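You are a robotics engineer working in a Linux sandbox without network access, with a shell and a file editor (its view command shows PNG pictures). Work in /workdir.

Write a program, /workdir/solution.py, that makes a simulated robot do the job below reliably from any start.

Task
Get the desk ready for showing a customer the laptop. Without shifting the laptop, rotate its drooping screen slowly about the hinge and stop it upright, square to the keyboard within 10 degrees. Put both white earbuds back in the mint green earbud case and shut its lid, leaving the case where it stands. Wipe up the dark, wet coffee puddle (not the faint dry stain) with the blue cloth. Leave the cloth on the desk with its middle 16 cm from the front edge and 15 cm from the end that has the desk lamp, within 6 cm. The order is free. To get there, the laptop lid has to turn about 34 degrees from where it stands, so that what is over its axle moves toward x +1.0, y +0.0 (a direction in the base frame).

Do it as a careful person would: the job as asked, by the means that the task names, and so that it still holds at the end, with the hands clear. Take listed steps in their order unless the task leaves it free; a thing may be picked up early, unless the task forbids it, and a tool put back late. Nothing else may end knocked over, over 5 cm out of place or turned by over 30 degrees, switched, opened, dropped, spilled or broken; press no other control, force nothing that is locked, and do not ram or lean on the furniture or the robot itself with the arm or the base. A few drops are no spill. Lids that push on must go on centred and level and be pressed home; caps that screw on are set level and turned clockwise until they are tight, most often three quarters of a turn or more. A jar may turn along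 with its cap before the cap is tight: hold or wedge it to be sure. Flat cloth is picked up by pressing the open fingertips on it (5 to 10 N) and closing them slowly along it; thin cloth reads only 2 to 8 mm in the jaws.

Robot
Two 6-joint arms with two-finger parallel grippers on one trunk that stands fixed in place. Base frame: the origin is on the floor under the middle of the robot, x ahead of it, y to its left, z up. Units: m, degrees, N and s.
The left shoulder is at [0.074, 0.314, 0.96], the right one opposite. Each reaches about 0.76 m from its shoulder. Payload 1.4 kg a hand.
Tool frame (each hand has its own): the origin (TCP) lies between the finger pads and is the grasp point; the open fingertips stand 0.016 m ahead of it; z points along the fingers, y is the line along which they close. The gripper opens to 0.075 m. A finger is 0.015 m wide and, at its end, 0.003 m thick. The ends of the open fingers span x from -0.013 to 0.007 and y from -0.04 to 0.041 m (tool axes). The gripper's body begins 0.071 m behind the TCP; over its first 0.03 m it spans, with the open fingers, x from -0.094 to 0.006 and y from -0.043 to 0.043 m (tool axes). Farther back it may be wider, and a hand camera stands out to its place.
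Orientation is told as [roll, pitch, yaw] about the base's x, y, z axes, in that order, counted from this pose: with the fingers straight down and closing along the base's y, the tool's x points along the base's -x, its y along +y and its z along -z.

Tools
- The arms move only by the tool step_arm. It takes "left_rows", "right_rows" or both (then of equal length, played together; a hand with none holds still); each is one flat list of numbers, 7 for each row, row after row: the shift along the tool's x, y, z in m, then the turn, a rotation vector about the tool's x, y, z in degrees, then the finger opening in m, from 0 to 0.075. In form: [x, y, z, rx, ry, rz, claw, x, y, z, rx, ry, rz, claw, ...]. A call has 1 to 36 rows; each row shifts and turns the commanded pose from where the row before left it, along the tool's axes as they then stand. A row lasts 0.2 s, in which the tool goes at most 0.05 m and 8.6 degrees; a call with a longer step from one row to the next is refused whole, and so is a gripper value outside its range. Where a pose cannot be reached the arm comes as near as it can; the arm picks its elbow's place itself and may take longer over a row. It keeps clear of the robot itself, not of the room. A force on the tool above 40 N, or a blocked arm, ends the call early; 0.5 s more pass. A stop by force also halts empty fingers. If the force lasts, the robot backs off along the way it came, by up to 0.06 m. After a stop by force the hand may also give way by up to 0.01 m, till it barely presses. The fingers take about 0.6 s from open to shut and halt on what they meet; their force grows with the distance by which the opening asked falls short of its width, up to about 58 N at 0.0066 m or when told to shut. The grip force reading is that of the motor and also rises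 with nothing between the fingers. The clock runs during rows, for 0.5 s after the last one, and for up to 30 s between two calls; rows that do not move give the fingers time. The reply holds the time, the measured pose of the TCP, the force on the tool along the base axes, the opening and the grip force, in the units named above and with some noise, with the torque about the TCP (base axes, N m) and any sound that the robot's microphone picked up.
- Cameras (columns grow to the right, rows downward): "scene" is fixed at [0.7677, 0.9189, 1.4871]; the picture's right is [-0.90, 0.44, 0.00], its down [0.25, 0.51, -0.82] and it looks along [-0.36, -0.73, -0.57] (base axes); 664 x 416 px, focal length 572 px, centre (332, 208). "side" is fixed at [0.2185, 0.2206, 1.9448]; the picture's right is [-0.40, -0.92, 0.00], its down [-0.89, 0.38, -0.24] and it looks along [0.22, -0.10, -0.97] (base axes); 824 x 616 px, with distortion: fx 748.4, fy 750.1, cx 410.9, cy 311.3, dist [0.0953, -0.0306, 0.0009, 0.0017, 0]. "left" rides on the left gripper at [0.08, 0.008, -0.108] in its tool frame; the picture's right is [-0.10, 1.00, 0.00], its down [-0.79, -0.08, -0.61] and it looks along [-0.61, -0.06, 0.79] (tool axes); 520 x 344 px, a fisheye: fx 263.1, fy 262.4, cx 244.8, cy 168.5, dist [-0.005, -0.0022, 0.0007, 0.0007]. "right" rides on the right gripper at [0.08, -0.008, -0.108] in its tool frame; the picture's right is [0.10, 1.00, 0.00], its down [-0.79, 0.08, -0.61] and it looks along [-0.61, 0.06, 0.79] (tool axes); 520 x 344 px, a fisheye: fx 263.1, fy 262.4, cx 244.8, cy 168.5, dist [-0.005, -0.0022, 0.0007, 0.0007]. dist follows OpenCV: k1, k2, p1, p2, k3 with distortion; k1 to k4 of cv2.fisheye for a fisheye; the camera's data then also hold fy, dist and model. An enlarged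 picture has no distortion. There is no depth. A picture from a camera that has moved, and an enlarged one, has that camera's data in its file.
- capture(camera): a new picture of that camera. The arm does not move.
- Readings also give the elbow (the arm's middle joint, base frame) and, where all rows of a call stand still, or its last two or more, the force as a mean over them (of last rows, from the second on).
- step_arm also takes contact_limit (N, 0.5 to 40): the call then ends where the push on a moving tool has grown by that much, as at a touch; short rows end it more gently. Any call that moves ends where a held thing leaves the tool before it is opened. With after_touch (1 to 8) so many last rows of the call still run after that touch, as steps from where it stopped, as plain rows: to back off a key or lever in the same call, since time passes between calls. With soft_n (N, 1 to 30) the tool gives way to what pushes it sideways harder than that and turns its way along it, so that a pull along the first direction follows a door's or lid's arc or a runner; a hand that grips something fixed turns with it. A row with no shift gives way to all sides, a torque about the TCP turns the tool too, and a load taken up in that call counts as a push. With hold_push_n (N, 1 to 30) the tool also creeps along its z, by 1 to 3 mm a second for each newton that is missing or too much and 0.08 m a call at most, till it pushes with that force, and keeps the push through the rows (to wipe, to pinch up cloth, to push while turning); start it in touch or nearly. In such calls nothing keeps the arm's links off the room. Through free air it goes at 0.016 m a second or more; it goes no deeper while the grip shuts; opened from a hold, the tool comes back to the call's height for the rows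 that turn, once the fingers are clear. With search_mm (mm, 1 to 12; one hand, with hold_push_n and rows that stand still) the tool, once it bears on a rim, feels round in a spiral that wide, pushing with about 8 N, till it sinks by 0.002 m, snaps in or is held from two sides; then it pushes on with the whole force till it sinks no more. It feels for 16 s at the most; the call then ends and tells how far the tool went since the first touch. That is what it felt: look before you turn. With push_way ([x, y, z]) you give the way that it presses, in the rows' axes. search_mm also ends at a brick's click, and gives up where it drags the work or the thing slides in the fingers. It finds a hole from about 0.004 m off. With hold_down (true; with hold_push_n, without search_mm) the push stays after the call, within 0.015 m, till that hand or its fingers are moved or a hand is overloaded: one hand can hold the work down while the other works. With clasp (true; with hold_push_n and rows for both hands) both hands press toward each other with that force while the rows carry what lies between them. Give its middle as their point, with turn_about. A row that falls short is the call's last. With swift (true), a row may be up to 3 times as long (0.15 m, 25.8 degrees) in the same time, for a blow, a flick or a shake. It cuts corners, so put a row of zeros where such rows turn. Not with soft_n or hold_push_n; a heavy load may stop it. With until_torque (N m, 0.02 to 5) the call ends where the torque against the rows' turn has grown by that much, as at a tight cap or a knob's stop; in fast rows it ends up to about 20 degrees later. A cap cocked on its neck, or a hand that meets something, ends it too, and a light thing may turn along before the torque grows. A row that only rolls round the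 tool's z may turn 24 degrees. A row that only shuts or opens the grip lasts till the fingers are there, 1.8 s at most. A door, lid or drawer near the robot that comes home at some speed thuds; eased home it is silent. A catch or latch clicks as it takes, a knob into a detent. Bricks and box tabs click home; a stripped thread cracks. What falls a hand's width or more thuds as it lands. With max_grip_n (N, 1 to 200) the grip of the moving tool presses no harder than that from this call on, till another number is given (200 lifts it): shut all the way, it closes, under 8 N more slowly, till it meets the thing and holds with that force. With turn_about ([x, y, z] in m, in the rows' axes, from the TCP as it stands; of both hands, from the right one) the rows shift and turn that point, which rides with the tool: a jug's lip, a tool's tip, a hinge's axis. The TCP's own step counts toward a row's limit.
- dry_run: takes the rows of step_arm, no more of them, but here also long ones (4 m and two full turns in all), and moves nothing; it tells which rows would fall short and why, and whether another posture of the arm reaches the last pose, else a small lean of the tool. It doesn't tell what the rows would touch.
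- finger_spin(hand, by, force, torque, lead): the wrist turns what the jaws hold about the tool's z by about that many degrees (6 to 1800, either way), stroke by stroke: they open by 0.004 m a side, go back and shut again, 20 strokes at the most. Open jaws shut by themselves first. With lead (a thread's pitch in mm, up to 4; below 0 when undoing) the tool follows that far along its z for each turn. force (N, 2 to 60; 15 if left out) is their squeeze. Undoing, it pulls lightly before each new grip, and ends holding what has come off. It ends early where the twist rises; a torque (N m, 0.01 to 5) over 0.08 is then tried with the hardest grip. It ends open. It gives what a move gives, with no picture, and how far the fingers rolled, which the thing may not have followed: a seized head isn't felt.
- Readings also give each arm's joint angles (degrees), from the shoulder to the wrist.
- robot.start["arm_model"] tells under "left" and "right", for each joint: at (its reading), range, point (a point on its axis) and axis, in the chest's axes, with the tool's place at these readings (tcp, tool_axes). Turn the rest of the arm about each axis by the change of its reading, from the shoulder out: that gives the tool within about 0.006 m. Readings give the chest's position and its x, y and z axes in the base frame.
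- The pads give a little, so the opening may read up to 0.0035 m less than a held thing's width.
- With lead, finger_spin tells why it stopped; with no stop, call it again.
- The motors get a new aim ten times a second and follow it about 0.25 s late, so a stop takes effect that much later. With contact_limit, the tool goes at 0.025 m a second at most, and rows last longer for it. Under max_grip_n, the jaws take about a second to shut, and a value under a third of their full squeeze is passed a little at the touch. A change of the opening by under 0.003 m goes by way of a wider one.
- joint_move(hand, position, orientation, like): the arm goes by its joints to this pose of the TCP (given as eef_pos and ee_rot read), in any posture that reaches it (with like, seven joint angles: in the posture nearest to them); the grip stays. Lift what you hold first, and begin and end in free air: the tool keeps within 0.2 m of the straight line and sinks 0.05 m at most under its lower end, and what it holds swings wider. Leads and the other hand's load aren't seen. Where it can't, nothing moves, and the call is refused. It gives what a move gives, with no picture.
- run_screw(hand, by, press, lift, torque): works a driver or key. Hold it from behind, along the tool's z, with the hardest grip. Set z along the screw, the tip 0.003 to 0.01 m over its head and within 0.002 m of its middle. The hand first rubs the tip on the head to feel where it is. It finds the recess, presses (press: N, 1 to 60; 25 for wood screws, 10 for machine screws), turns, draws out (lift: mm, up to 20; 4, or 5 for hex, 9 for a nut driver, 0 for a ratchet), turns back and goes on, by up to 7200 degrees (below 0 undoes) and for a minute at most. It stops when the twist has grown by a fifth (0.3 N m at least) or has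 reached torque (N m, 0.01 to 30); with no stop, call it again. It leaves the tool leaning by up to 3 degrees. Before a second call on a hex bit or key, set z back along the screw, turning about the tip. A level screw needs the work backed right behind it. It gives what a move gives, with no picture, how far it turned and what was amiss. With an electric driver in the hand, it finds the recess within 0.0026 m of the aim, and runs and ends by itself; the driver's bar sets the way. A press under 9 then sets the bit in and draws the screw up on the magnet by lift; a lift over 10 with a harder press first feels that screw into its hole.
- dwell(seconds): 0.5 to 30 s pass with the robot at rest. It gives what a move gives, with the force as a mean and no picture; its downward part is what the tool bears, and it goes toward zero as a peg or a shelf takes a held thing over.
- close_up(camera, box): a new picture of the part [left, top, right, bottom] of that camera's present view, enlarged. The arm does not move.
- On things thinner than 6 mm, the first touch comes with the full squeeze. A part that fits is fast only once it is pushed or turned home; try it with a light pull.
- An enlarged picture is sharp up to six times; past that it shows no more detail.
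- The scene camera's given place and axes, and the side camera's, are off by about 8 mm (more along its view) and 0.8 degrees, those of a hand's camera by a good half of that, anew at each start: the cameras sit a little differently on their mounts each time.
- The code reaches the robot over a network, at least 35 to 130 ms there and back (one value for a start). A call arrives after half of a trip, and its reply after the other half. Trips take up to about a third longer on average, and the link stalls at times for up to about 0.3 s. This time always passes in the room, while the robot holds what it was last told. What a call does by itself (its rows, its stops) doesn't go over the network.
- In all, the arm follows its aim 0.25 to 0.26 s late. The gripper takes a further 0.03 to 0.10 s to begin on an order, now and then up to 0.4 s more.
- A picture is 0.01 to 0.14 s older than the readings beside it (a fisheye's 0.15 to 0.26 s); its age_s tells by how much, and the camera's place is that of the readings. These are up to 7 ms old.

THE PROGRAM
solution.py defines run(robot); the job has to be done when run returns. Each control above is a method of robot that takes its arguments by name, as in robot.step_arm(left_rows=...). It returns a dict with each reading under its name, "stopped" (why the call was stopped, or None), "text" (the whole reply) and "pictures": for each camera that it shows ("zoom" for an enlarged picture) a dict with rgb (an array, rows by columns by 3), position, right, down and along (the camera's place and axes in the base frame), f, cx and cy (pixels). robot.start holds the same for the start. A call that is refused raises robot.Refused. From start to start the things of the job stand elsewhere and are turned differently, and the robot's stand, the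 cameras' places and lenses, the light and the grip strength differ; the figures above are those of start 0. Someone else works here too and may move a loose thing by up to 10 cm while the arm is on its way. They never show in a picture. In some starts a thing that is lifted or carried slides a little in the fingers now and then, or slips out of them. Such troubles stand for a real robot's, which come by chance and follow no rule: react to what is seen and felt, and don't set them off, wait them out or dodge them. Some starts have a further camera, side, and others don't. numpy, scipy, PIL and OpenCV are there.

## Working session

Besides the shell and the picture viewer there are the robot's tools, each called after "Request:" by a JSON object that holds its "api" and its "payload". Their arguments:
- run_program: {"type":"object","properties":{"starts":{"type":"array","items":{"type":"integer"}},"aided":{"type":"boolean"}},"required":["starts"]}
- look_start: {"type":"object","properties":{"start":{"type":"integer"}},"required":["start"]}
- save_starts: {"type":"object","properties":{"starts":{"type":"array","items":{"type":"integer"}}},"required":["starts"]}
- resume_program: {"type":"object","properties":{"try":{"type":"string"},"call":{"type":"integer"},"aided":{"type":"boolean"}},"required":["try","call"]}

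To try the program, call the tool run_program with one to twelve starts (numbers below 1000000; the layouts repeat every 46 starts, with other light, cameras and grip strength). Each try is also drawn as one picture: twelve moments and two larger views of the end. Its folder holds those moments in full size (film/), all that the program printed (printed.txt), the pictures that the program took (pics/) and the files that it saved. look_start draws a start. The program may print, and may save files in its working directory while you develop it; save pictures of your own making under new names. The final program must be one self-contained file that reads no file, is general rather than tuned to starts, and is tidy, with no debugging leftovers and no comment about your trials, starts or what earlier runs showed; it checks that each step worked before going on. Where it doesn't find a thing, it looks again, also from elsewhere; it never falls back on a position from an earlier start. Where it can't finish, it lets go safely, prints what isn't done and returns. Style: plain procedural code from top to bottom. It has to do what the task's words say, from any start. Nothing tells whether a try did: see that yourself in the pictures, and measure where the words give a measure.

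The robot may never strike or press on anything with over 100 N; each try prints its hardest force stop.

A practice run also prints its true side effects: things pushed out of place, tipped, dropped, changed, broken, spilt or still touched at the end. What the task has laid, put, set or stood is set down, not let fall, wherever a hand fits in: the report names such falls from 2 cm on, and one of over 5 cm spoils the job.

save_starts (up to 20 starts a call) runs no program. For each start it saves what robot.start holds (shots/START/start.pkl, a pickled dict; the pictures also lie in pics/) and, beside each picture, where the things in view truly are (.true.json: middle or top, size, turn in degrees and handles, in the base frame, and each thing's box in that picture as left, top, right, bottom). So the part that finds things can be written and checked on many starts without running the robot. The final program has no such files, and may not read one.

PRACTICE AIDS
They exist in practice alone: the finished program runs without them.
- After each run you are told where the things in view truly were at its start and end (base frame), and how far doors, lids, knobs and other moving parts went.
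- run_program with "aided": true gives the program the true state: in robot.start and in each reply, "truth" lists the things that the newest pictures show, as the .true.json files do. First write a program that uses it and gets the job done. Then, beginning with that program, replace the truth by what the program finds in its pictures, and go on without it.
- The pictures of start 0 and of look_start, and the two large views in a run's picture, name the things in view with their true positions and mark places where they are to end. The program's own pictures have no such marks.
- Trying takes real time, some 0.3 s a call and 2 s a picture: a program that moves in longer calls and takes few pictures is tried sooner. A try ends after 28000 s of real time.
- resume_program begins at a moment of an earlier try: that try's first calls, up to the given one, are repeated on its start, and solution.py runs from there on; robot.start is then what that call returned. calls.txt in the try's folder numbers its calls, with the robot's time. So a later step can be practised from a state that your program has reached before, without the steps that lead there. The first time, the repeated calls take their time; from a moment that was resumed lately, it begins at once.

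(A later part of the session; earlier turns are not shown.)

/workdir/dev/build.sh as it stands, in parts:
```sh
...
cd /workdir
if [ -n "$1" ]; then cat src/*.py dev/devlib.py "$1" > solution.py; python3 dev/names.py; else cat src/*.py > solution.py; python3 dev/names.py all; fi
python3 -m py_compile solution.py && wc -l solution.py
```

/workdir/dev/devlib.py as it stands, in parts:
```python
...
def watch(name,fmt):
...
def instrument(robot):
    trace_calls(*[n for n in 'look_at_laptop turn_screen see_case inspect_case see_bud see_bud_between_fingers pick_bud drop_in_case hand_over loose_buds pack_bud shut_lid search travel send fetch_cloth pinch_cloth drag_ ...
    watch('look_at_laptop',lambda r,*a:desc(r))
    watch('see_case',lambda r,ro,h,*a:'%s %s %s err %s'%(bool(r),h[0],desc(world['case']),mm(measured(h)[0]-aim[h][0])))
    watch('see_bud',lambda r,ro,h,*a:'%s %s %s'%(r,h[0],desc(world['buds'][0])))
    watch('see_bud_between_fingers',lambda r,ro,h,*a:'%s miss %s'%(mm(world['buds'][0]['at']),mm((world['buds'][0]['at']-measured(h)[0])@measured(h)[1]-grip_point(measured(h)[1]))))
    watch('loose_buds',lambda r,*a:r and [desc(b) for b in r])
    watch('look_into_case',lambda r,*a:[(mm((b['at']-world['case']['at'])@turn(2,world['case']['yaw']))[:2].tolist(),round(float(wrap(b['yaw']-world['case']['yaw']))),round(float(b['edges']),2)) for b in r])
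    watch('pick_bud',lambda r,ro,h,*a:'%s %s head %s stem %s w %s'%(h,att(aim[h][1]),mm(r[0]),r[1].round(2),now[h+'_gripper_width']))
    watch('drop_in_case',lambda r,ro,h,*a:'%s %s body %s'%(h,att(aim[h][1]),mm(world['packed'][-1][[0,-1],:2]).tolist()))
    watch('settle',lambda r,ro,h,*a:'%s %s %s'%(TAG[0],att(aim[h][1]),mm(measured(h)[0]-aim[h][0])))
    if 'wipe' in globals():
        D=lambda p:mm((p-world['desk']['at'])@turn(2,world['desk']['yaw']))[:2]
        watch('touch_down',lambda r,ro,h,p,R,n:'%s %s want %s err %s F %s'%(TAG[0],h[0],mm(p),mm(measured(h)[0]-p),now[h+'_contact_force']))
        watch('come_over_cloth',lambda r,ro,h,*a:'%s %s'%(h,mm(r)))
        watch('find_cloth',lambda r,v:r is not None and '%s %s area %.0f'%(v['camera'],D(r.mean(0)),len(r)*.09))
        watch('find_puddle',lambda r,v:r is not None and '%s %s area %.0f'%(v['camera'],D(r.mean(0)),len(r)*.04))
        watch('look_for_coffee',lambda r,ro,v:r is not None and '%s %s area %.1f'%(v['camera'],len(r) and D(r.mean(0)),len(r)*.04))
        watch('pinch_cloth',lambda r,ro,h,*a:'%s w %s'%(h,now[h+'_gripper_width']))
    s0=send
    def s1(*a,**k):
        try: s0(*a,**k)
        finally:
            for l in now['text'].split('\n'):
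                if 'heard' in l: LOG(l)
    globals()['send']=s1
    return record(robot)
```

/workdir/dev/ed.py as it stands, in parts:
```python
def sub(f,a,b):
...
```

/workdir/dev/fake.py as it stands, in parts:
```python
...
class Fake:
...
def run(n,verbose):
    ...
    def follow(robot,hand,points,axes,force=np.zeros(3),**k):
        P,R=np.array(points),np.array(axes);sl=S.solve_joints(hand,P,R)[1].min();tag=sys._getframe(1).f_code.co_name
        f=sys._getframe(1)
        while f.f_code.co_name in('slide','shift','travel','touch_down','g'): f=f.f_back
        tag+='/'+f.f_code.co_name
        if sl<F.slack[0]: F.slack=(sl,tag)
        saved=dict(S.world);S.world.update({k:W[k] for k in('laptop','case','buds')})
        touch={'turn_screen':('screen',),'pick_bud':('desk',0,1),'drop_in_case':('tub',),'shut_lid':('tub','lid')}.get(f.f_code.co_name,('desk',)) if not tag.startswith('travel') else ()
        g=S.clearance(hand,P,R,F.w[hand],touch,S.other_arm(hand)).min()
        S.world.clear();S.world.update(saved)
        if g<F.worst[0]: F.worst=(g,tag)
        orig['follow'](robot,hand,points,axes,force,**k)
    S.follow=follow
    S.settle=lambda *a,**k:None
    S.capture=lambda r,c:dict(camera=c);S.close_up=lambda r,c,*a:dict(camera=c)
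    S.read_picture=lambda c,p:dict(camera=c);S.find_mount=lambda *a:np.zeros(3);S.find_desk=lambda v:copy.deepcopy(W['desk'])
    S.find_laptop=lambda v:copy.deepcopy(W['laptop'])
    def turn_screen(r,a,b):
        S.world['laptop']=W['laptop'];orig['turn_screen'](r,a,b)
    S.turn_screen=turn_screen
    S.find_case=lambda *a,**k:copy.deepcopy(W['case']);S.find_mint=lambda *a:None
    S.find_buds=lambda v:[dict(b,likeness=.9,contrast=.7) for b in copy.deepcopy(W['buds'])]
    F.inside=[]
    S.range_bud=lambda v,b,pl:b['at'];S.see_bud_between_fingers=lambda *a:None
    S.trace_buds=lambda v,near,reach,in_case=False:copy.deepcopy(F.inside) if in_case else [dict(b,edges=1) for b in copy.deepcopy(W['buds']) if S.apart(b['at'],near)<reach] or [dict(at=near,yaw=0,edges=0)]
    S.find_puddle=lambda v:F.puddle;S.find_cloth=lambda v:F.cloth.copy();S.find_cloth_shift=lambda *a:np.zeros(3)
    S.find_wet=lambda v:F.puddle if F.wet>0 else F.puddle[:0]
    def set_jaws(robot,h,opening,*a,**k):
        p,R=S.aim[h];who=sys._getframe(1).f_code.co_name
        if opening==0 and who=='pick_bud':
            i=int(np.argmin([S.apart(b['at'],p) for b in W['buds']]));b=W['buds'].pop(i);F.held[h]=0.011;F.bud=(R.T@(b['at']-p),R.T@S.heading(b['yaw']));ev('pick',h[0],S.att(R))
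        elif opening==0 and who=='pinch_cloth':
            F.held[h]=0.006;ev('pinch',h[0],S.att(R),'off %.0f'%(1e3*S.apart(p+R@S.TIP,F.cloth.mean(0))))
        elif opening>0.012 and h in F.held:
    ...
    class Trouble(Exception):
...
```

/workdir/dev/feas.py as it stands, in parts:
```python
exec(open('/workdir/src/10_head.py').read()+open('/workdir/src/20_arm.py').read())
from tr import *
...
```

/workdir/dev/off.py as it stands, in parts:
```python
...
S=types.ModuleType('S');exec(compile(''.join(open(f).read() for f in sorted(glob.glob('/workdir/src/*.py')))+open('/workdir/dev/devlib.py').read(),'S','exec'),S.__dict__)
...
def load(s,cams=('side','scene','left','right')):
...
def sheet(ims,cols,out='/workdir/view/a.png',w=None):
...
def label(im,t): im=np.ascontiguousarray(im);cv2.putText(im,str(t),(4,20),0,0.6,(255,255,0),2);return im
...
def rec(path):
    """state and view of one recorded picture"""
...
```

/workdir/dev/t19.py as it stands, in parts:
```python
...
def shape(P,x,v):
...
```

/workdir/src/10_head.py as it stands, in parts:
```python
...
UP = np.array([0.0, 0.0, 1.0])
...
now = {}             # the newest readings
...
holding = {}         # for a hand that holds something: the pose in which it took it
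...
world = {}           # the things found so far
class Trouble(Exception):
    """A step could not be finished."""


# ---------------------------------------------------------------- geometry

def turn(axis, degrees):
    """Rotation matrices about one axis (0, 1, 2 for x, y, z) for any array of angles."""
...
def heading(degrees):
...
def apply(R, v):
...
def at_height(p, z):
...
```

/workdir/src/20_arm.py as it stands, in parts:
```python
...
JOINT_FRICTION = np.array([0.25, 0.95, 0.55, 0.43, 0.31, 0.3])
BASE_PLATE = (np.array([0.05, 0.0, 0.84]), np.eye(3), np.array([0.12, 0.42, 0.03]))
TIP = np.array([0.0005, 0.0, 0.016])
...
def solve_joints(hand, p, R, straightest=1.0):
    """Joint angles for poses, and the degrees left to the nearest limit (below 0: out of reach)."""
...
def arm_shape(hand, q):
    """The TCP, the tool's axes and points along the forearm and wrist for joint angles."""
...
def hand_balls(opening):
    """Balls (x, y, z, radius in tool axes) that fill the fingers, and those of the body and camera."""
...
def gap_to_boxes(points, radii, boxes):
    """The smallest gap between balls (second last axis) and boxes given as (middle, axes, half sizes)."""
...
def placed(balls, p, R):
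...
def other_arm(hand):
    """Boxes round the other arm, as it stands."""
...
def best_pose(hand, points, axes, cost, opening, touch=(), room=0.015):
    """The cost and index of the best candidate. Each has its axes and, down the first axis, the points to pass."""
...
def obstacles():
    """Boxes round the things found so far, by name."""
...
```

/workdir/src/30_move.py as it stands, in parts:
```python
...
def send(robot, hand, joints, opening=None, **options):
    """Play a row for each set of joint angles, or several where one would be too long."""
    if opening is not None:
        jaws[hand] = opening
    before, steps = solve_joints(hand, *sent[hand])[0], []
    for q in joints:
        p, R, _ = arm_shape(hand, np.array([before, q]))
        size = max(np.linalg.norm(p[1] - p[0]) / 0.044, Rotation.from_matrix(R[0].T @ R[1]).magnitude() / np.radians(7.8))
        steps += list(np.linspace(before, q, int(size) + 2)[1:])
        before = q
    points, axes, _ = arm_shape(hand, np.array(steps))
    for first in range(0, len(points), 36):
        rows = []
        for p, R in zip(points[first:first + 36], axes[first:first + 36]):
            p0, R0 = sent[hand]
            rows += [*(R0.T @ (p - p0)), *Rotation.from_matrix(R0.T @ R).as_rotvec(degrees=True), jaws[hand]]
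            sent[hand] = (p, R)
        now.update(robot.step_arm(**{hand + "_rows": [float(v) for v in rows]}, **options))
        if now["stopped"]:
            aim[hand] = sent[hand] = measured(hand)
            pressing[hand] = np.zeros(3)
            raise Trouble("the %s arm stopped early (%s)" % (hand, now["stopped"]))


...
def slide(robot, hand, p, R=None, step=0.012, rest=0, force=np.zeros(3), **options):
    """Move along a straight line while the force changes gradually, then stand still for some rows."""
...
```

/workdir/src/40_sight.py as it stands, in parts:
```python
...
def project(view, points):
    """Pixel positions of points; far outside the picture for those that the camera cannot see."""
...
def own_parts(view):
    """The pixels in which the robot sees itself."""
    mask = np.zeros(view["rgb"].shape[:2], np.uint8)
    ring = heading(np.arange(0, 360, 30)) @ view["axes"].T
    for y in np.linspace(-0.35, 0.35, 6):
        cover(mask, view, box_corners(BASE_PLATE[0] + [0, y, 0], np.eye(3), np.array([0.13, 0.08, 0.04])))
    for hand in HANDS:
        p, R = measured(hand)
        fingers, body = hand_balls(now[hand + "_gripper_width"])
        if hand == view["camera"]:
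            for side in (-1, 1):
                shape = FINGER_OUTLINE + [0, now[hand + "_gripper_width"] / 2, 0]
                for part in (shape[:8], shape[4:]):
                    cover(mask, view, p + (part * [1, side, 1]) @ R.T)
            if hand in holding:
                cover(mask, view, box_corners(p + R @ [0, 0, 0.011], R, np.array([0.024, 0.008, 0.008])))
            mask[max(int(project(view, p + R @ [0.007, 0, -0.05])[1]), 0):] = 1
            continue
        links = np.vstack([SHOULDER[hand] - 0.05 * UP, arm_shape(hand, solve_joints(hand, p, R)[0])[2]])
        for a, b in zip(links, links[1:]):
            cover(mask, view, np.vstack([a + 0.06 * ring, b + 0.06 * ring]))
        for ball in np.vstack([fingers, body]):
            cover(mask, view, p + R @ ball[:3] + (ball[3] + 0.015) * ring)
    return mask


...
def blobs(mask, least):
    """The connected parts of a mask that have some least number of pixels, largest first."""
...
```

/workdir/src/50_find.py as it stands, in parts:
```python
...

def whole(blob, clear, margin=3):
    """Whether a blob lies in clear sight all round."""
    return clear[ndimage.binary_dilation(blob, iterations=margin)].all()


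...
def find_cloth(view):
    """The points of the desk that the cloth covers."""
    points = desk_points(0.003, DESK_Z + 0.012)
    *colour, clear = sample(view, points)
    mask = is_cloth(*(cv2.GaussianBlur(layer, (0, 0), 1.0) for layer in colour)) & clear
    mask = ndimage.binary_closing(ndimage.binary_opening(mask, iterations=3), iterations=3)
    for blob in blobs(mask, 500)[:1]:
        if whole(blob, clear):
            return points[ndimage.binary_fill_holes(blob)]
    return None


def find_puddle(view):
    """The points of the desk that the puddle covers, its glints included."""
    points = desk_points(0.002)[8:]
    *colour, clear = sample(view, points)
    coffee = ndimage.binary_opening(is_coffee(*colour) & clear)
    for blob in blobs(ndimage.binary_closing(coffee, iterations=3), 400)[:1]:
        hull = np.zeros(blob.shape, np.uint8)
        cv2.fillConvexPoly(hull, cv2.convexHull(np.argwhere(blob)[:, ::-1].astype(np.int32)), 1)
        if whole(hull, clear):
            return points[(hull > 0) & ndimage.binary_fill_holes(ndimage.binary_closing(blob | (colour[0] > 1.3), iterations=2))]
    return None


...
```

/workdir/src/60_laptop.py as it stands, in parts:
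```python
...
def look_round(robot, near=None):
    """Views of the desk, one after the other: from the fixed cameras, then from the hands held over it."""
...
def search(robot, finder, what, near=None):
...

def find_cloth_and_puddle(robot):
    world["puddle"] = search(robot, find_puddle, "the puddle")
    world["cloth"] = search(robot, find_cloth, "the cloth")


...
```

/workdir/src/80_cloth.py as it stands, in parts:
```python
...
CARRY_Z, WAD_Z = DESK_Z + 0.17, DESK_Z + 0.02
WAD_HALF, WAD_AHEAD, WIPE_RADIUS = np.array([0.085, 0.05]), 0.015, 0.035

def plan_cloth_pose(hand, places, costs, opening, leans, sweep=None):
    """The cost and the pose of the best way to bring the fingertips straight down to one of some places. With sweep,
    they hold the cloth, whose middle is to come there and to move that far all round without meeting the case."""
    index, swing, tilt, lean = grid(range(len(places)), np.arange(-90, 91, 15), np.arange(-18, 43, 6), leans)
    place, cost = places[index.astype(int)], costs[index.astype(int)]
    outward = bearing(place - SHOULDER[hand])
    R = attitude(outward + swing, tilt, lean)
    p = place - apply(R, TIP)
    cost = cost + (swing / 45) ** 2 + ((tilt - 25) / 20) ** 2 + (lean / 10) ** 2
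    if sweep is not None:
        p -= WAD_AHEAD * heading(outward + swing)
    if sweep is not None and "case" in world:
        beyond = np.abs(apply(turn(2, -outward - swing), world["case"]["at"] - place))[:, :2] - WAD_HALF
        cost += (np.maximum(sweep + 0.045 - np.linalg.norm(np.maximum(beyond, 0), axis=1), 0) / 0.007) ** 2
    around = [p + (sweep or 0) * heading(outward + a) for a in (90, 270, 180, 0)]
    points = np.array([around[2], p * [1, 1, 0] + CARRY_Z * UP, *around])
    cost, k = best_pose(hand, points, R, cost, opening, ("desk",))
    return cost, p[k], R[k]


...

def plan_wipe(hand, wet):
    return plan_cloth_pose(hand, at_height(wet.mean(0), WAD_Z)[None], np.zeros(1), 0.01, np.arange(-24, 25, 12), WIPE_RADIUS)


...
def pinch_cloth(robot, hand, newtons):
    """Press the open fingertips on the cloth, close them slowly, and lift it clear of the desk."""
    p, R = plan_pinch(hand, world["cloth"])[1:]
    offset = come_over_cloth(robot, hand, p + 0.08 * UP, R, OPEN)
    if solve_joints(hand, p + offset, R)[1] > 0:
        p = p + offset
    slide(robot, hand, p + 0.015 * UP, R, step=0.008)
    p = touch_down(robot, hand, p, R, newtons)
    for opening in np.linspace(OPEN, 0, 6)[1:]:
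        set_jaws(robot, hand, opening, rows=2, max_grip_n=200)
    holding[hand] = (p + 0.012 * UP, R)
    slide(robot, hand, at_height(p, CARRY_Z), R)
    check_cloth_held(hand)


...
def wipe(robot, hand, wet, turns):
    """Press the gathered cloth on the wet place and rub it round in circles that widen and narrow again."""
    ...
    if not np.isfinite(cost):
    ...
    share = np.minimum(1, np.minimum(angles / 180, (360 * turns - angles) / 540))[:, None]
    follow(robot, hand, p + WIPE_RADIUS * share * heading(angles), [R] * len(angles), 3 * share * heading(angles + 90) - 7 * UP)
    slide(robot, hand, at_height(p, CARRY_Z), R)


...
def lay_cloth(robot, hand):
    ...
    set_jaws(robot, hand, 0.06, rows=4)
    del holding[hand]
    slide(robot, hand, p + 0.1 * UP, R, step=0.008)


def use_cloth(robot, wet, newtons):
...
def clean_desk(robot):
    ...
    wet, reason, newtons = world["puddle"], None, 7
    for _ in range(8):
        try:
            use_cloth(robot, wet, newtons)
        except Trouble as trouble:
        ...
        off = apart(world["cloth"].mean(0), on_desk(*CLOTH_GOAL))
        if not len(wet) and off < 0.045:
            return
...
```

View /workdir/view/a.png

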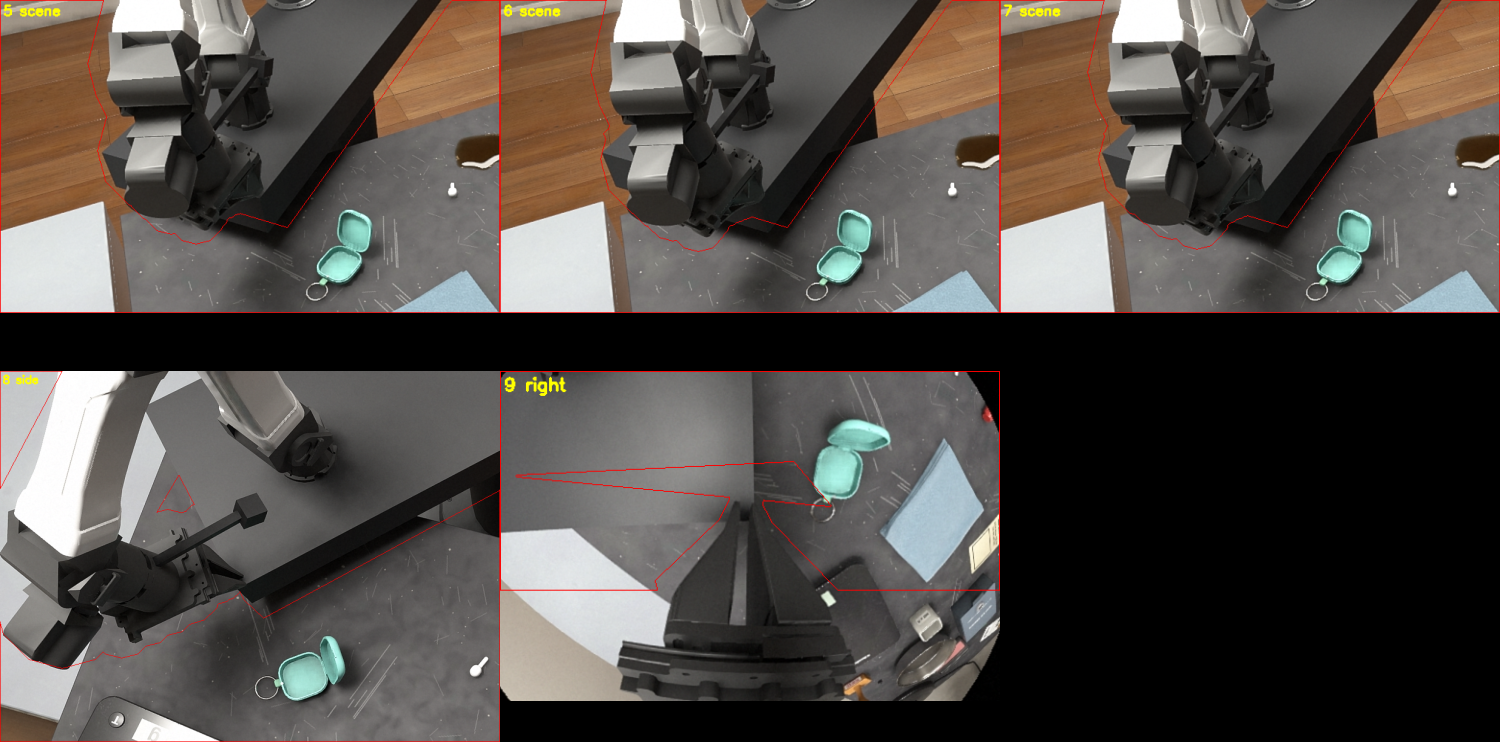

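```bash
cd /workdir/dev && cat tr.py; python3 - <<'EOF'
import json
d=json.load(open('/workdir/shots/7/pics/000_side.true.json')) if __import__('os').path.exists('/workdir/shots/7/pics/000_side.true.json') else None
import glob;print(glob.glob('/workdir/shots/7/*'),glob.glob('/workdir/shots/7/pics/*'))
print(json.dumps(d)[:900])
EOF
```

```text
import pickle,json,glob,os,numpy as np
def start(s): return pickle.load(open(f'/workdir/shots/{s}/start.pkl','rb'))
def truth(s):
    th={'buds':[]}
    for f in glob.glob(f'/workdir/shots/{s}/pics/*.true.json'):
        for t in json.load(open(f))['things']:
            k=t['name']
            if 'key' in k: continue
            if k=='white earbud':
                if not any(b['centre']==t['centre'] for b in th['buds']): th['buds'].append(t)
            elif k=='mint earbud case' and 'top' in t: th['slot']=t
            else: th[k]=t
    return th
def all_starts(): return sorted(int(x) for x in os.listdir('/workdir/shots'))
['/workdir/shots/7/start.pkl', '/workdir/shots/7/pics'] ['/workdir/shots/7/pics/000_scene.png', '/workdir/shots/7/pics/000_left.json', '/workdir/shots/7/pics/000_left.png', '/workdir/shots/7/pics/000_side.true.json', '/workdir/shots/7/pics/000_scene.json', '/workdir/shots/7/pics/000_scene.true.json', '/workdir/shots/7/pics/000_right.true.json', '/workdir/shots/7/pics/000_right.png', '/workdir/shots/7/pics/000_left.true.json', '/workdir/shots/7/pics/000_side.json', '/workdir/shots/7/pics/000_right.json', '/workdir/shots/7/pics/000_side.png']
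{"time_s": 0.0, "things": [{"name": "laptop lid", "centre": [0.604, -0.039, 0.844], "handles": [[0.569, -0.003, 0.919]], "moves": "turns", "axis": [0.71, 0.71, 0.0], "pivot": [0.639, -0.074, 0.767], "now": 55.9, "shut_open": [0.0, 115.0], "box": [163, 238, 340, 321]}, {"name": "white earbud", "centre": [0.345, -0.245, 0.755], "size": [0.012, 0.028, 0.011], "yaw": -158.0, "tilt": 0, "foot_top_z": [0.75, 0.761], "box": [449, 243, 457, 259]}, {"name": "mint earbud case", "top": [0.257, -0.424, 0.752], "size": [0.042, 0.044], "yaw": -9.0}, {"name": "white earbud", "centre": [0.435, -0.269, 0.755], "size": [0.012, 0.028, 0.011], "yaw": -12.0, "tilt": 0, "foot_top_z": [0.75, 0.761], "box": [406, 213, 417, 226]}, {"name": "mint earbud case lid", "centre": [0.263, -0.379, 0.785], "handles": [[0.264, -0.377, 0.812]], "moves": "turns", "axis": [-0.99, 0.15, 0.0], "pivot": [0.261, -0.398, 0.763], "
```

```bash
cd /workdir/dev && cat > t23.py <<'EOF'
from off import *
from scipy.optimize import minimize,least_squares
# calibrate fixed cameras on truth boxes of small things, then edge-fit the plate
def calib(n,cam,v):
    T=json.load(open(f'/workdir/shots/{n}/pics/000_{cam}.true.json'))['things'];H,W=v['rgb'].shape[:2]
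    T=[t for t in T if 'box' in t and 'centre' in t and t['box'][2]-t['box'][0]<40 and min(t['box'][:2])>1 and t['box'][2]<W-2 and t['box'][3]<H-2]
    P=np.array([t['centre'] for t in T]);U=np.array([[(b[0]+b[2])/2,(b[1]+b[3])/2] for b in(t['box'] for t in T)])
    mk=lambda x:dict(v,position=v['position']+x[:3]*.008,axes=S.Rotation.from_rotvec(x[3:]*.8,degrees=True).as_matrix()@v['axes'])
    f=least_squares(lambda x:np.r_[(S.project(mk(x),P)-U).ravel(),x],np.zeros(6),loss='cauchy')
    return mk(f.x),len(T)
V=[]
for n in range(46):
    vs=load(n,('side','scene'))[0]
    for c,v in vs.items():
        w,k=calib(n,c,v)
        if k<4: continue
        g=np.log(cv2.GaussianBlur(v['rgb'].astype(np.float32),(0,0),1.0)+10)
        V.append((n,dict(position=w['position'],axes=w['axes'],**{k:w[k] for k in('f','cx','cy','fy','dist','model') if k in w}),cv2.Sobel(g,cv2.CV_32F,1,0),cv2.Sobel(g,cv2.CV_32F,0,1),v['rgb']))
print(len(V))
def score(a,b):
    P=np.linspace(a,b,40);s=[]
    for n,v,du,dv,_ in V:
        u=S.project(v,P).astype(np.float32);ok=(u[:,0]>0)&(u[:,1]>0)&(u[:,0]<du.shape[1])&(u[:,1]<du.shape[0])
        if ok.sum()<10: continue
        t=u[ok][-1]-u[ok][0];t/=np.linalg.norm(t)
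        x,y=(cv2.remap(d,u[ok][None],None,cv2.INTER_LINEAR)[0] for d in(du,dv))
        s.append(np.sqrt(np.median(np.abs(x*t[1]-y*t[0]).mean(-1))))
    return np.mean(s)
def scan(name,us,zs,line):
    M=np.array([[score(*line(u,z)) for u in us] for z in zs]);pk=np.argwhere(M==S.ndimage.maximum_filter(M,5))
    print(name,sorted([(round(M[i,j],2),round(us[j],3),round(zs[i],3)) for i,j in pk])[::-1][:3])
zs=np.arange(.77,.9,.005)
scan('front x,z',np.arange(.1,.2,.005),zs,lambda u,z:([u,-.35,z],[u,.35,z]))
scan('back x,z',np.arange(-.14,-.04,.005),zs,lambda u,z:([u,-.35,z],[u,.35,z]))
scan('left y,z',np.arange(.39,.5,.005),zs,lambda u,z:([-.05,u,z],[.13,u,z]))
scan('right y,z',-np.arange(.39,.5,.005),zs,lambda u,z:([-.05,u,z],[.13,u,z]))
EOF
python3 t23.py
```

```text
61
front x,z [(np.float32(1.17), np.float64(0.165), np.float64(0.86)), (np.float32(1.06), np.float64(0.165), np.float64(0.8)), (np.float32(0.49), np.float64(0.14), np.float64(0.78))]
back x,z [(np.float32(0.63), np.float64(-0.075), np.float64(0.865)), (np.float32(0.35), np.float64(-0.13), np.float64(0.835)), (np.float32(0.29), np.float64(-0.14), np.float64(0.855))]
left y,z [(np.float32(0.51), np.float64(0.43), np.float64(0.865)), (np.float32(0.43), np.float64(0.445), np.float64(0.83)), (np.float32(0.33), np.float64(0.47), np.float64(0.775))]
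right y,z [(np.float32(0.66), np.float64(-0.435), np.float64(0.86)), (np.float32(0.38), np.float64(-0.49), np.float64(0.82)), (np.float32(0.32), np.float64(-0.47), np.float64(0.885))]
```

```bash
cd /workdir; for s in 75 48 63; do echo == $s; grep -v "settle\|see_\|touch_down pick" runs/024_start$s/log.txt | cut -c1-150; done
```

```text
== 75
4 #4 get_ready at=311.0 -462.2 750.0 ya=-0.665 [-0.7 -2.8  3.2] [-2.1  0.5 10.2]
13 #5 look_at_laptop at=560.7 297.8 767.0 ya=-0.485 an=55.8
43 #6 look_at_laptop at=562.2 297.7 767.0 ya=-0.441 an=91.9
48 #7 find_puddle side [ 94.6 512.4] area 50
48 #8 find_cloth side [369.9 329.9] area 230
58 #10 look_into_case []
65 #11 loose_buds ['at=474.5 12.3 755.6 ya=-3 co=0.687 li=0.923', 'at=403.9 -183.0 755.6 ya=246 co=0.587 li=0.916']
94 #15 pick_bud right az -0 tilt 18 lean 0 head [ 2.2 -0.  10.7] stem [-0.95 -0.    0.3 ] w 0.0112
123 #17 drop_in_case right az 113 tilt 24 lean -0 body [[-6.9, 9.1], [11.5, 4.1]]
124 #18 look_into_case [([-3.9, 6.6], -26, 0.99)]
132 #19 loose_buds ['at=403.9 -183.0 755.6 ya=246 co=0.588 li=0.916']
162 #23 pick_bud right az 68 tilt 18 lean 0 head [ 1.7  0.  10.9] stem [ 0.95  0.01 -0.3 ] w 0.0112
178 #24 drop_in_case right az 97 tilt 30 lean 5 body [[3.6, -12.2], [-13.1, -3.1]]
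180 #25 look_into_case [([6.0, -7.6], 154, 1.03), ([-2.5, 9.1], -26, 1.0)]
203 #26 heard: click
217 #28 find_puddle side [ 94.4 512.3] area 49
217 #29 find_cloth side [369.8 329.8] area 233
226 #30 come_over_cloth right [6. 6. 0.]
232 #30 touch_down pinch_cloth r want [ 654.3 -145.5  770.2] err [-2.1 -1.1 -0.2] F [-3.2, -0.5, 10.9]
244 #30 pinch_cloth right w 0.0053
256 #30 touch_down wipe r want [396.4  34.2 784.8] err [-5.  -4.1 -5.7] F [-0.8, -0.9, 12.4]
279 #30 wipe right az 45 tilt 24 lean 0
285 #32 look_for_coffee side 0 area 0.0
296 #32 touch_down lay_cloth r want [ 451.7 -313.3  784.8] err [-3.4 -0.9 -7. ] F [-4.0, -0.2, 6.8]
301 #32 lay_cloth right az -2 tilt 24 lean 0 tip [145.  150.3]
306 #33 find_cloth side [151.5 163.4] area 110
306 #35 look_for_coffee side 0 area 0.0
== 48
5 #4 get_ready at=307.2 -381.7 750.0 ya=-0.804 [0.6 0.8 2.9] [ 3.  -1.5 -0.8]
15 #5 look_at_laptop at=559.4 406.7 767.0 ya=1.35 an=55.4
44 #6 look_at_laptop at=561.2 406.7 767.0 ya=1.99 an=89.7
49 #7 find_puddle side [104.3 526.7] area 46
49 #8 find_cloth side [387.5 338.6] area 246
59 #10 look_into_case []
66 #11 loose_buds ['at=557.9 113.7 755.6 ya=291 co=0.781 li=0.957', 'at=519.1 -37.7 755.6 ya=42 co=0.715 li=0.941']
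97 #15 pick_bud left az -66 tilt 12 lean 0 head [ 0.1 -0.  10.6] stem [-0.98  0.    0.2 ] w 0.0112
112 #17 drop_in_case left az -140 tilt 18 lean 0 body [[-9.0, -7.0], [10.0, -7.0]]
128 #18 look_into_case [([-8.2, -7.5], -6, 1.01)]
136 #19 loose_buds ['at=519.1 -37.3 755.6 ya=42 co=0.707 li=0.937']
164 #23 pick_bud right az 42 tilt 18 lean 0 head [ 2.6 -0.  10.3] stem [-0.95 -0.    0.3 ] w 0.0112
181 #25 drop_in_case right az 24 tilt 12 lean -0 body [[10.3, 3.5], [-8.1, 8.4]]
183 #26 look_into_case [([-8.0, -7.7], -6, 1.01), ([3.6, 6.6], 164, 1.01)]
207 #27 heard: click
247 #31 find_puddle side [104.4 527.2] area 46
247 #32 find_cloth side [387.5 338.7] area 246
258 #33 come_over_cloth right [-12.  18.   0.]
263 #33 touch_down drag_cloth r want [667.8 -61.5 769.1] err [-1.2  0.6 -3. ] F [-6.8, -2.6, 7.1]
268 #33 drag_cloth right az -69 tilt -0 lean 35
276 #34 find_cloth side [343.1 327.5] area 247
276 #36 look_for_coffee side [104.  528.4] area 55.8
286 #37 come_over_cloth right [ 0. 12.  0.]
292 #37 touch_down pinch_cloth r want [636.  -54.7 770.2] err [-1.5 -3.3  0.2] F [-3.0, -1.0, 11.7]
308 #37 pinch_cloth right w 0.0047
319 #37 touch_down wipe r want [404.4 127.6 784.1] err [-6.  -6.1 -9.5] F [-3.3, -4.3, 13.3]
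342 #37 wipe right az 51 tilt 30 lean 0
348 #39 look_for_coffee side [ 85.9 573.7] area 1.0
360 #39 touch_down wipe r want [387.4 171.  783.2] err [-2.4 -1.  -6.5] F [-1.4, -1.9, 9.7]
376 #39 wipe right az 55 tilt 36 lean 0
382 #41 look_for_coffee side 0 area 0.0
393 #41 touch_down lay_cloth r want [ 448.5 -237.3  784.8] err [ -1.4   0.6 -10. ] F [-2.8, -1.3, 5.7]
398 #41 lay_cloth right az 9 tilt 24 lean -0 tip [145.2 147.4]
403 #42 find_cloth side [140.5 127.6] area 148
403 #44 look_for_coffee side 0 area 0.0
== 63
4 #4 get_ready at=316.1 -478.8 750.0 ya=0.223 [ 3.8  0.4 -5.7] [ 7.5 -0.5 -6.8]
13 #5 look_at_laptop at=557.3 302.0 767.0 ya=-0.0421 an=56.1
43 #6 look_at_laptop at=558.8 299.8 767.0 ya=-0.439 an=92.5
47 #7 find_puddle side [ 98.2 510.5] area 51
47 #8 find_cloth side [380.2 323.9] area 233
57 #10 look_into_case []
64 #11 loose_buds ['at=537.0 32.6 755.6 ya=300 co=0.844 li=0.967', 'at=428.1 -43.2 755.6 ya=288 co=0.823 li=0.964']
98 #15 pick_bud left az -64 tilt 18 lean -0 head [ 1.1 -0.  10.7] stem [-0.95 -0.    0.3 ] w 0.0109
120 #17 drop_in_case left az 3 tilt 24 lean 0 body [[1.6, 11.3], [11.1, -5.2]]
137 #18 look_into_case [([6.0, 3.6], -74, 1.02)]
143 #19 loose_buds ['at=428.1 -43.6 755.6 ya=288 co=0.823 li=0.968']
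166 #22 pick_bud right az 106 tilt 12 lean 0 head [ 0.8 -0.  11.1] stem [ 0.98 -0.   -0.2 ] w 0.0109
190 #24 drop_in_case right az 4 tilt 18 lean 0 body [[-3.3, -12.3], [-12.8, 4.1]]
193 #25 look_into_case [([5.9, 3.9], -75, 1.02), ([-6.9, -4.4], 119, 1.02)]
227 #26 heard: click
253 #28 find_puddle side [ 98.3 510.6] area 51
253 #29 find_cloth side [380.4 323.7] area 237
263 #30 come_over_cloth right [ 0. 18.  0.]
268 #30 touch_down pinch_cloth r want [ 665.7 -142.5  770.2] err [-2.4 -0.6 -0.8] F [-6.7, -1.7, 10.5]
283 #30 pinch_cloth right w 0.0061
294 #30 touch_down wipe r want [393.9  22.2 784.8] err [-2.8 -3.5 -9.5] F [0.1, 0.0, 11.5]
317 #30 wipe right az 28 tilt 24 lean 0
323 #32 look_for_coffee side 0 area 0.0
335 #32 touch_down lay_cloth r want [ 454.5 -326.8  784.8] err [ -0.5   0.7 -10. ] F [-2.5, 0.0, 5.3]
340 #32 lay_cloth right az -4 tilt 24 lean 0 tip [145.  151.1]
345 #33 find_cloth side [150.9 127.2] area 132
345 #35 look_for_coffee side 0 area 0.0
```

```bash
cd /workdir/dev && cat > ends.py <<'EOF'
from off import *
# ends.py RUNPREFIX : last two pictures (case, puddle place) of each try
ims=[]
for d in sorted(glob.glob(f'/workdir/runs/{sys.argv[1]}_start*')):
    for f in sorted(glob.glob(d+'/rec*.pkl'))[-2:]:
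        v,_=rec(f);ims.append(label(v['rgb'].copy(),d.split('start')[-1]))
sheet(ims,4,w=int(sys.argv[2]) if len(sys.argv)>2 else 380)
EOF
python3 ends.py 024
```

```text
(no output)
```

View /workdir/view/a.png

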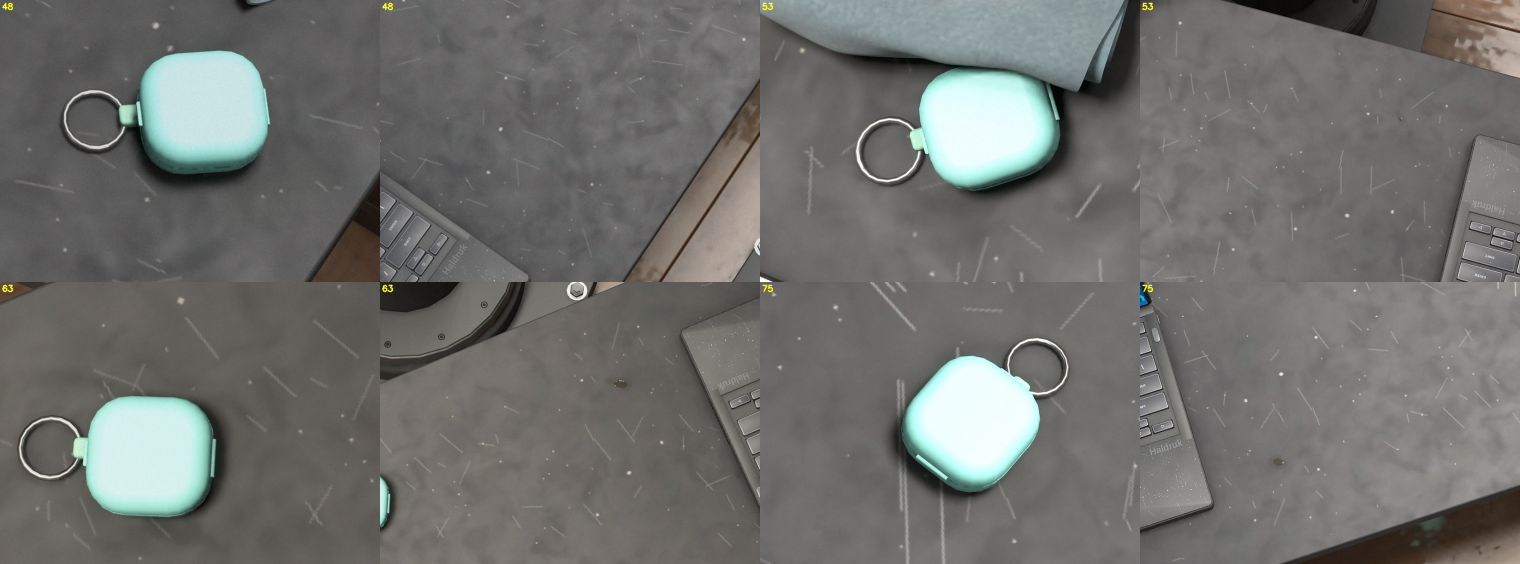

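```bash
cd /workdir && cat > /tmp/e.py <<'EOF'
import sys; sys.path.insert(0,'dev')
from ed import sub
sub('src/20_arm.py','BASE_PLATE = (np.array([0.05, 0.0, 0.84]), np.eye(3), np.array([0.12, 0.42, 0.03]))','BASE_PLATE = (np.array([0.046, 0.0, 0.831]), np.eye(3), np.array([0.122, 0.44, 0.032]))')
sub('src/40_sight.py','np.linspace(-0.35, 0.35, 6)','np.linspace(-0.37, 0.37, 6)')
sub('src/10_head.py','''    """A step could not be finished."""
''','''    """A step could not be finished."""


class Slip(Trouble):
    """What the fingers held has left them."""
''')
sub('src/30_move.py','''            raise Trouble("the %s arm stopped early (%s)" % (hand, now["stopped"]))
''','''            if "left the tool" in now["stopped"]:
                raise Slip("what the %s hand held slipped out" % hand)
            raise Trouble("the %s arm stopped early (%s)" % (hand, now["stopped"]))
''')
sub('src/50_find.py','''    """The points of the desk that the cloth covers."""
''','''    """The points of the desk that the cloth covers, and the share of its outline that lies in clear sight."""
''')
sub('src/50_find.py','''    for blob in blobs(mask, 500)[:1]:
        if whole(blob, clear):
            return points[ndimage.binary_fill_holes(blob)]
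    return None
''','''    for blob in blobs(mask, 400)[:1]:
        blob = ndimage.binary_fill_holes(blob)
        return points[blob], share_in_sight(blob, clear)
    return None, 0.0
''')
sub('src/50_find.py','''def whole(blob, clear, margin=3):
    """Whether a blob lies in clear sight all round."""
    return clear[ndimage.binary_dilation(blob, iterations=margin)].all()
''','''def share_in_sight(blob, clear):
    """The share of a blob's rim that nothing hides."""
    return clear[ndimage.binary_dilation(blob, iterations=3) & ~ndimage.binary_dilation(blob, iterations=2)].mean()
''')
sub('src/50_find.py','if whole(hull, clear):','if share_in_sight(hull, clear) > 0.97:')
sub('src/60_laptop.py','''def find_cloth_and_puddle(robot):
    world["puddle"] = search(robot, find_puddle, "the puddle")
    world["cloth"] = search(robot, find_cloth, "the cloth")
''','''def locate_cloth(robot, near=None):
    """Note where the cloth lies. The more views it takes, the more of it may stay hidden."""
    most = 0
    for count, view in enumerate(look_round(robot, near)):
        cloth, share = find_cloth(view)
        if share > most:
            most, world["cloth"] = share, cloth
        if most > 0.97 - 0.07 * count:
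            return
    raise Trouble("the cloth is not to be seen")


def find_cloth_and_puddle(robot):
    world["puddle"] = search(robot, find_puddle, "the puddle")
    locate_cloth(robot)
''')
sub('src/80_cloth.py','''    they hold the cloth, whose middle is to come there and to move that far all round without meeting the case."""''','''    they hold the cloth, whose middle is to come there and to move that far all round without meeting anything."""''')
sub('src/80_cloth.py','''    if sweep is not None:
        p -= WAD_AHEAD * heading(outward + swing)
    if sweep is not None and "case" in world:
        beyond = np.abs(apply(turn(2, -outward - swing), world["case"]["at"] - place))[:, :2] - WAD_HALF
        cost += (np.maximum(sweep + 0.045 - np.linalg.norm(np.maximum(beyond, 0), axis=1), 0) / 0.007) ** 2
    around = [p + (sweep or 0) * heading(outward + a) for a in (90, 270, 180, 0)]
    points = np.array([around[2], p * [1, 1, 0] + CARRY_Z * UP, *around])
    cost, k = best_pose(hand, points, R, cost, opening, ("desk",))
''','''    if sweep is not None:
        p -= WAD_AHEAD * heading(outward + swing)
        wad, things = place[:, None] + heading(outward + swing)[:, None] * WAD_SPINE[:, None] + 0.01 * UP, obstacles()
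        for boxes, room, give in ((things.get("tub", []), 0.02, 0.007), ([BASE_PLATE, *things.get("laptop", [])], 0, 0.015)):
            cost += (np.maximum(sweep + room - gap_to_boxes(wad, WAD_RADIUS, boxes), 0) / give) ** 2
    around = [p + (sweep or 0) * heading(outward + a) for a in range(0, 360, 90)]
    points = np.array([p + 0.05 * UP, p * [1, 1, 0] + CARRY_Z * UP, *around, p])
    cost, k = best_pose(hand, points, R, cost, opening, ("desk",), 0.02 if sweep is None else 0.035)
''')
sub('src/80_cloth.py','''WAD_HALF, WAD_AHEAD, WIPE_RADIUS = np.array([0.085, 0.05]), 0.015, 0.035''','''WAD_SPINE, WAD_RADIUS, WAD_AHEAD = np.array([-0.04, 0, 0.04]), 0.05, 0.012''')
sub('src/80_cloth.py','''def plan_wipe(hand, wet):
    return plan_cloth_pose(hand, at_height(wet.mean(0), WAD_Z)[None], np.zeros(1), 0.01, np.arange(-24, 25, 12), WIPE_RADIUS)
''','''def wipe_radius(wet):
    return np.clip(np.linalg.norm(wet - wet.mean(0), axis=1).max() + 0.01, 0.02, 0.035)


def plan_wipe(hand, wet):
    middle = at_height(wet.mean(0), WAD_Z)
    return plan_cloth_pose(hand, middle[None], np.zeros(1), 0.01, np.arange(-24, 25, 12), wipe_radius(wet))
''')
sub('src/80_cloth.py','''    follow(robot, hand, p + WIPE_RADIUS * share * heading(angles), [R] * len(angles), 3 * share * heading(angles + 90) - 7 * UP)''','''    points = p + wipe_radius(wet) * share * heading(angles)
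    follow(robot, hand, points, [R] * len(angles), 3 * share * heading(angles + 90) - 7 * UP)''')
sub('src/80_cloth.py','''        set_jaws(robot, hand, opening, rows=2, max_grip_n=200)
''','''        try:
            set_jaws(robot, hand, opening, rows=2, max_grip_n=200)
        except Slip:
            slide(robot, hand, p, R, step=0.003, force=-newtons * UP)
''')
sub('src/80_cloth.py','''    for _ in range(8):
        try:
            use_cloth''','''    for tries in range(8):
        try:
            use_cloth''')
sub('src/80_cloth.py','''        world["cloth"] = search(robot, find_cloth, "the cloth")
''','''        locate_cloth(robot, world["cloth"].mean(0))
''')
sub('src/80_cloth.py','''off < 0.045:''','''off < min(0.04 + 0.004 * tries, 0.056):''')
sub('src/80_cloth.py','''    del holding[hand]
    slide(robot, hand, p + 0.1 * UP, R, step=0.008)
''','''    del holding[hand]
    world["cloth"] = world["cloth"] + at_height(p, 0) - at_height(world["cloth"].mean(0), 0)
    slide(robot, hand, p + 0.1 * UP, R, step=0.008)
''')
sub('dev/devlib.py','''watch('find_cloth',lambda r,v:r is not None and '%s %s area %.0f'%(v['camera'],D(r.mean(0)),len(r)*.09))''','''watch('find_cloth',lambda r,v:r[0] is not None and '%s %s area %.0f share %.2f'%(v['camera'],D(r[0].mean(0)),len(r[0])*.09,r[1]))''')
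sub('dev/fake.py','S.find_cloth=lambda v:F.cloth.copy()','S.find_cloth=lambda v:(F.cloth.copy(),1)')
sub('dev/fake.py','''        if g<F.worst[0]: F.worst=(g,tag)
''','''        if g<F.worst[0]:
            saved=dict(S.world);S.world.update({k:W[k] for k in('laptop','case','buds')});ob=S.obstacles();ob.update(other=S.other_arm(hand),plate=[S.BASE_PLATE])
            fi,bo=S.hand_balls(F.w[hand]);li=S.arm_shape(hand,S.solve_joints(hand,P,R)[0])[2]
            who=min((S.gap_to_boxes(pts,rad,b).min(),str(k),nm) for k,b in ob.items() for nm,pts,rad in(('fing',S.placed(fi,P,R),fi[:,3]),('body',S.placed(bo,P,R),bo[:,3]+.004),('link',li,.045)) if not(nm=='fing' and k in touch))
            S.world.clear();S.world.update(saved);F.worst=(g,tag+' %s %s-%s'%(hand[0],*who[1:]))
''')
EOF
python3 /tmp/e.py && dev/build.sh dev/e_f.py && cd dev && timeout 500 python3 fake.py -v 7 15 42 3 29 | cut -c1-200
```

```text
undefined: []
1805 solution.py
7 t 280 cpu 11 gap -1 wipe/wipe r plate-body slack 2.1 travel/park 
   pick r az 112 tilt 12 lean 0 
   drop r swing -15 az 66 tilt 18 lean -0 
   pick r az -102 tilt 12 lean 0 
   drop r swing -15 az 66 tilt 18 lean 0 
   lid r az -9 tilt 0 lean -15 
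   pinch r az -26 tilt 24 lean 0 off 0 
   wipe r az -18 tilt 24 lean 0 cost 1.2 
   lay r az -81 tilt -6 lean -0 off 31
15 t 269 cpu 12 gap 2 travel/look_at_laptop l plate-body slack 2.9 travel/park 
   pick r az 26 tilt -12 lean 0 
   drop r swing -135 az 86 tilt -6 lean -0 
   pick r az 69 tilt 12 lean -0 
   drop r swing -135 az 86 tilt 6 lean 0 
   lid r az -49 tilt 0 lean 15 
   pinch r az -33 tilt 24 lean 0 off 0 
   wipe r az -21 tilt 6 lean 0 cost 2.0 
   lay r az -66 tilt -12 lean -0 off 21
42 t 291 cpu 17 gap -1 travel/overlook r lid-fing slack 2.9 travel/park 
   pick r az 84 tilt -18 lean 11 
   drop r swing -135 az -96 tilt 0 lean -6 
   pick r az 31 tilt 12 lean -0 
   drop r swing -90 az -51 tilt 6 lean 6 
   lid r az -51 tilt -0 lean -15 
   pinch r az -33 tilt 24 lean 0 off 0 
   wipe r az -21 tilt 6 lean 0 cost 2.0 
   lay r az -66 tilt -12 lean -0 off 21
3 t 298 cpu 16 gap 6 slide/pinch_cloth r lid-body slack -0.5 travel/pick_bud 
   pick r az 80 tilt 24 lean -5 
   drop r swing 0 az -42 tilt 18 lean 0 
   pick l az -42 tilt 24 lean 0 
   drop l swing 0 az -42 tilt 42 lean -0 
   lid r az 48 tilt 20 lean 14 
   DRAG r az -73 tilt -0 lean 40 off 30 len 60 cost 2.4 
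   pinch r az 33 tilt 42 lean -0 off 20 
   wipe r az 30 tilt 30 lean 0 cost 0.5 
   lay r az 4 tilt 24 lean -0 off 3
29 t 251 cpu 13 gap 7 slide/pinch_cloth r lid-body slack -0.6 travel/pick_bud 
   pick r az 65 tilt 18 lean 0 
   drop r swing -60 az 68 tilt 18 lean -0 
   pick r az -1 tilt 12 lean -0 
   drop r swing -60 az 68 tilt 24 lean -0 
   lid r az 38 tilt -0 lean -15 
   pinch r az 30 tilt 42 lean 0 off 20 
   wipe r az 15 tilt 24 lean 0 cost 0.4 
   lay r az -3 tilt 24 lean 0 off 3
```

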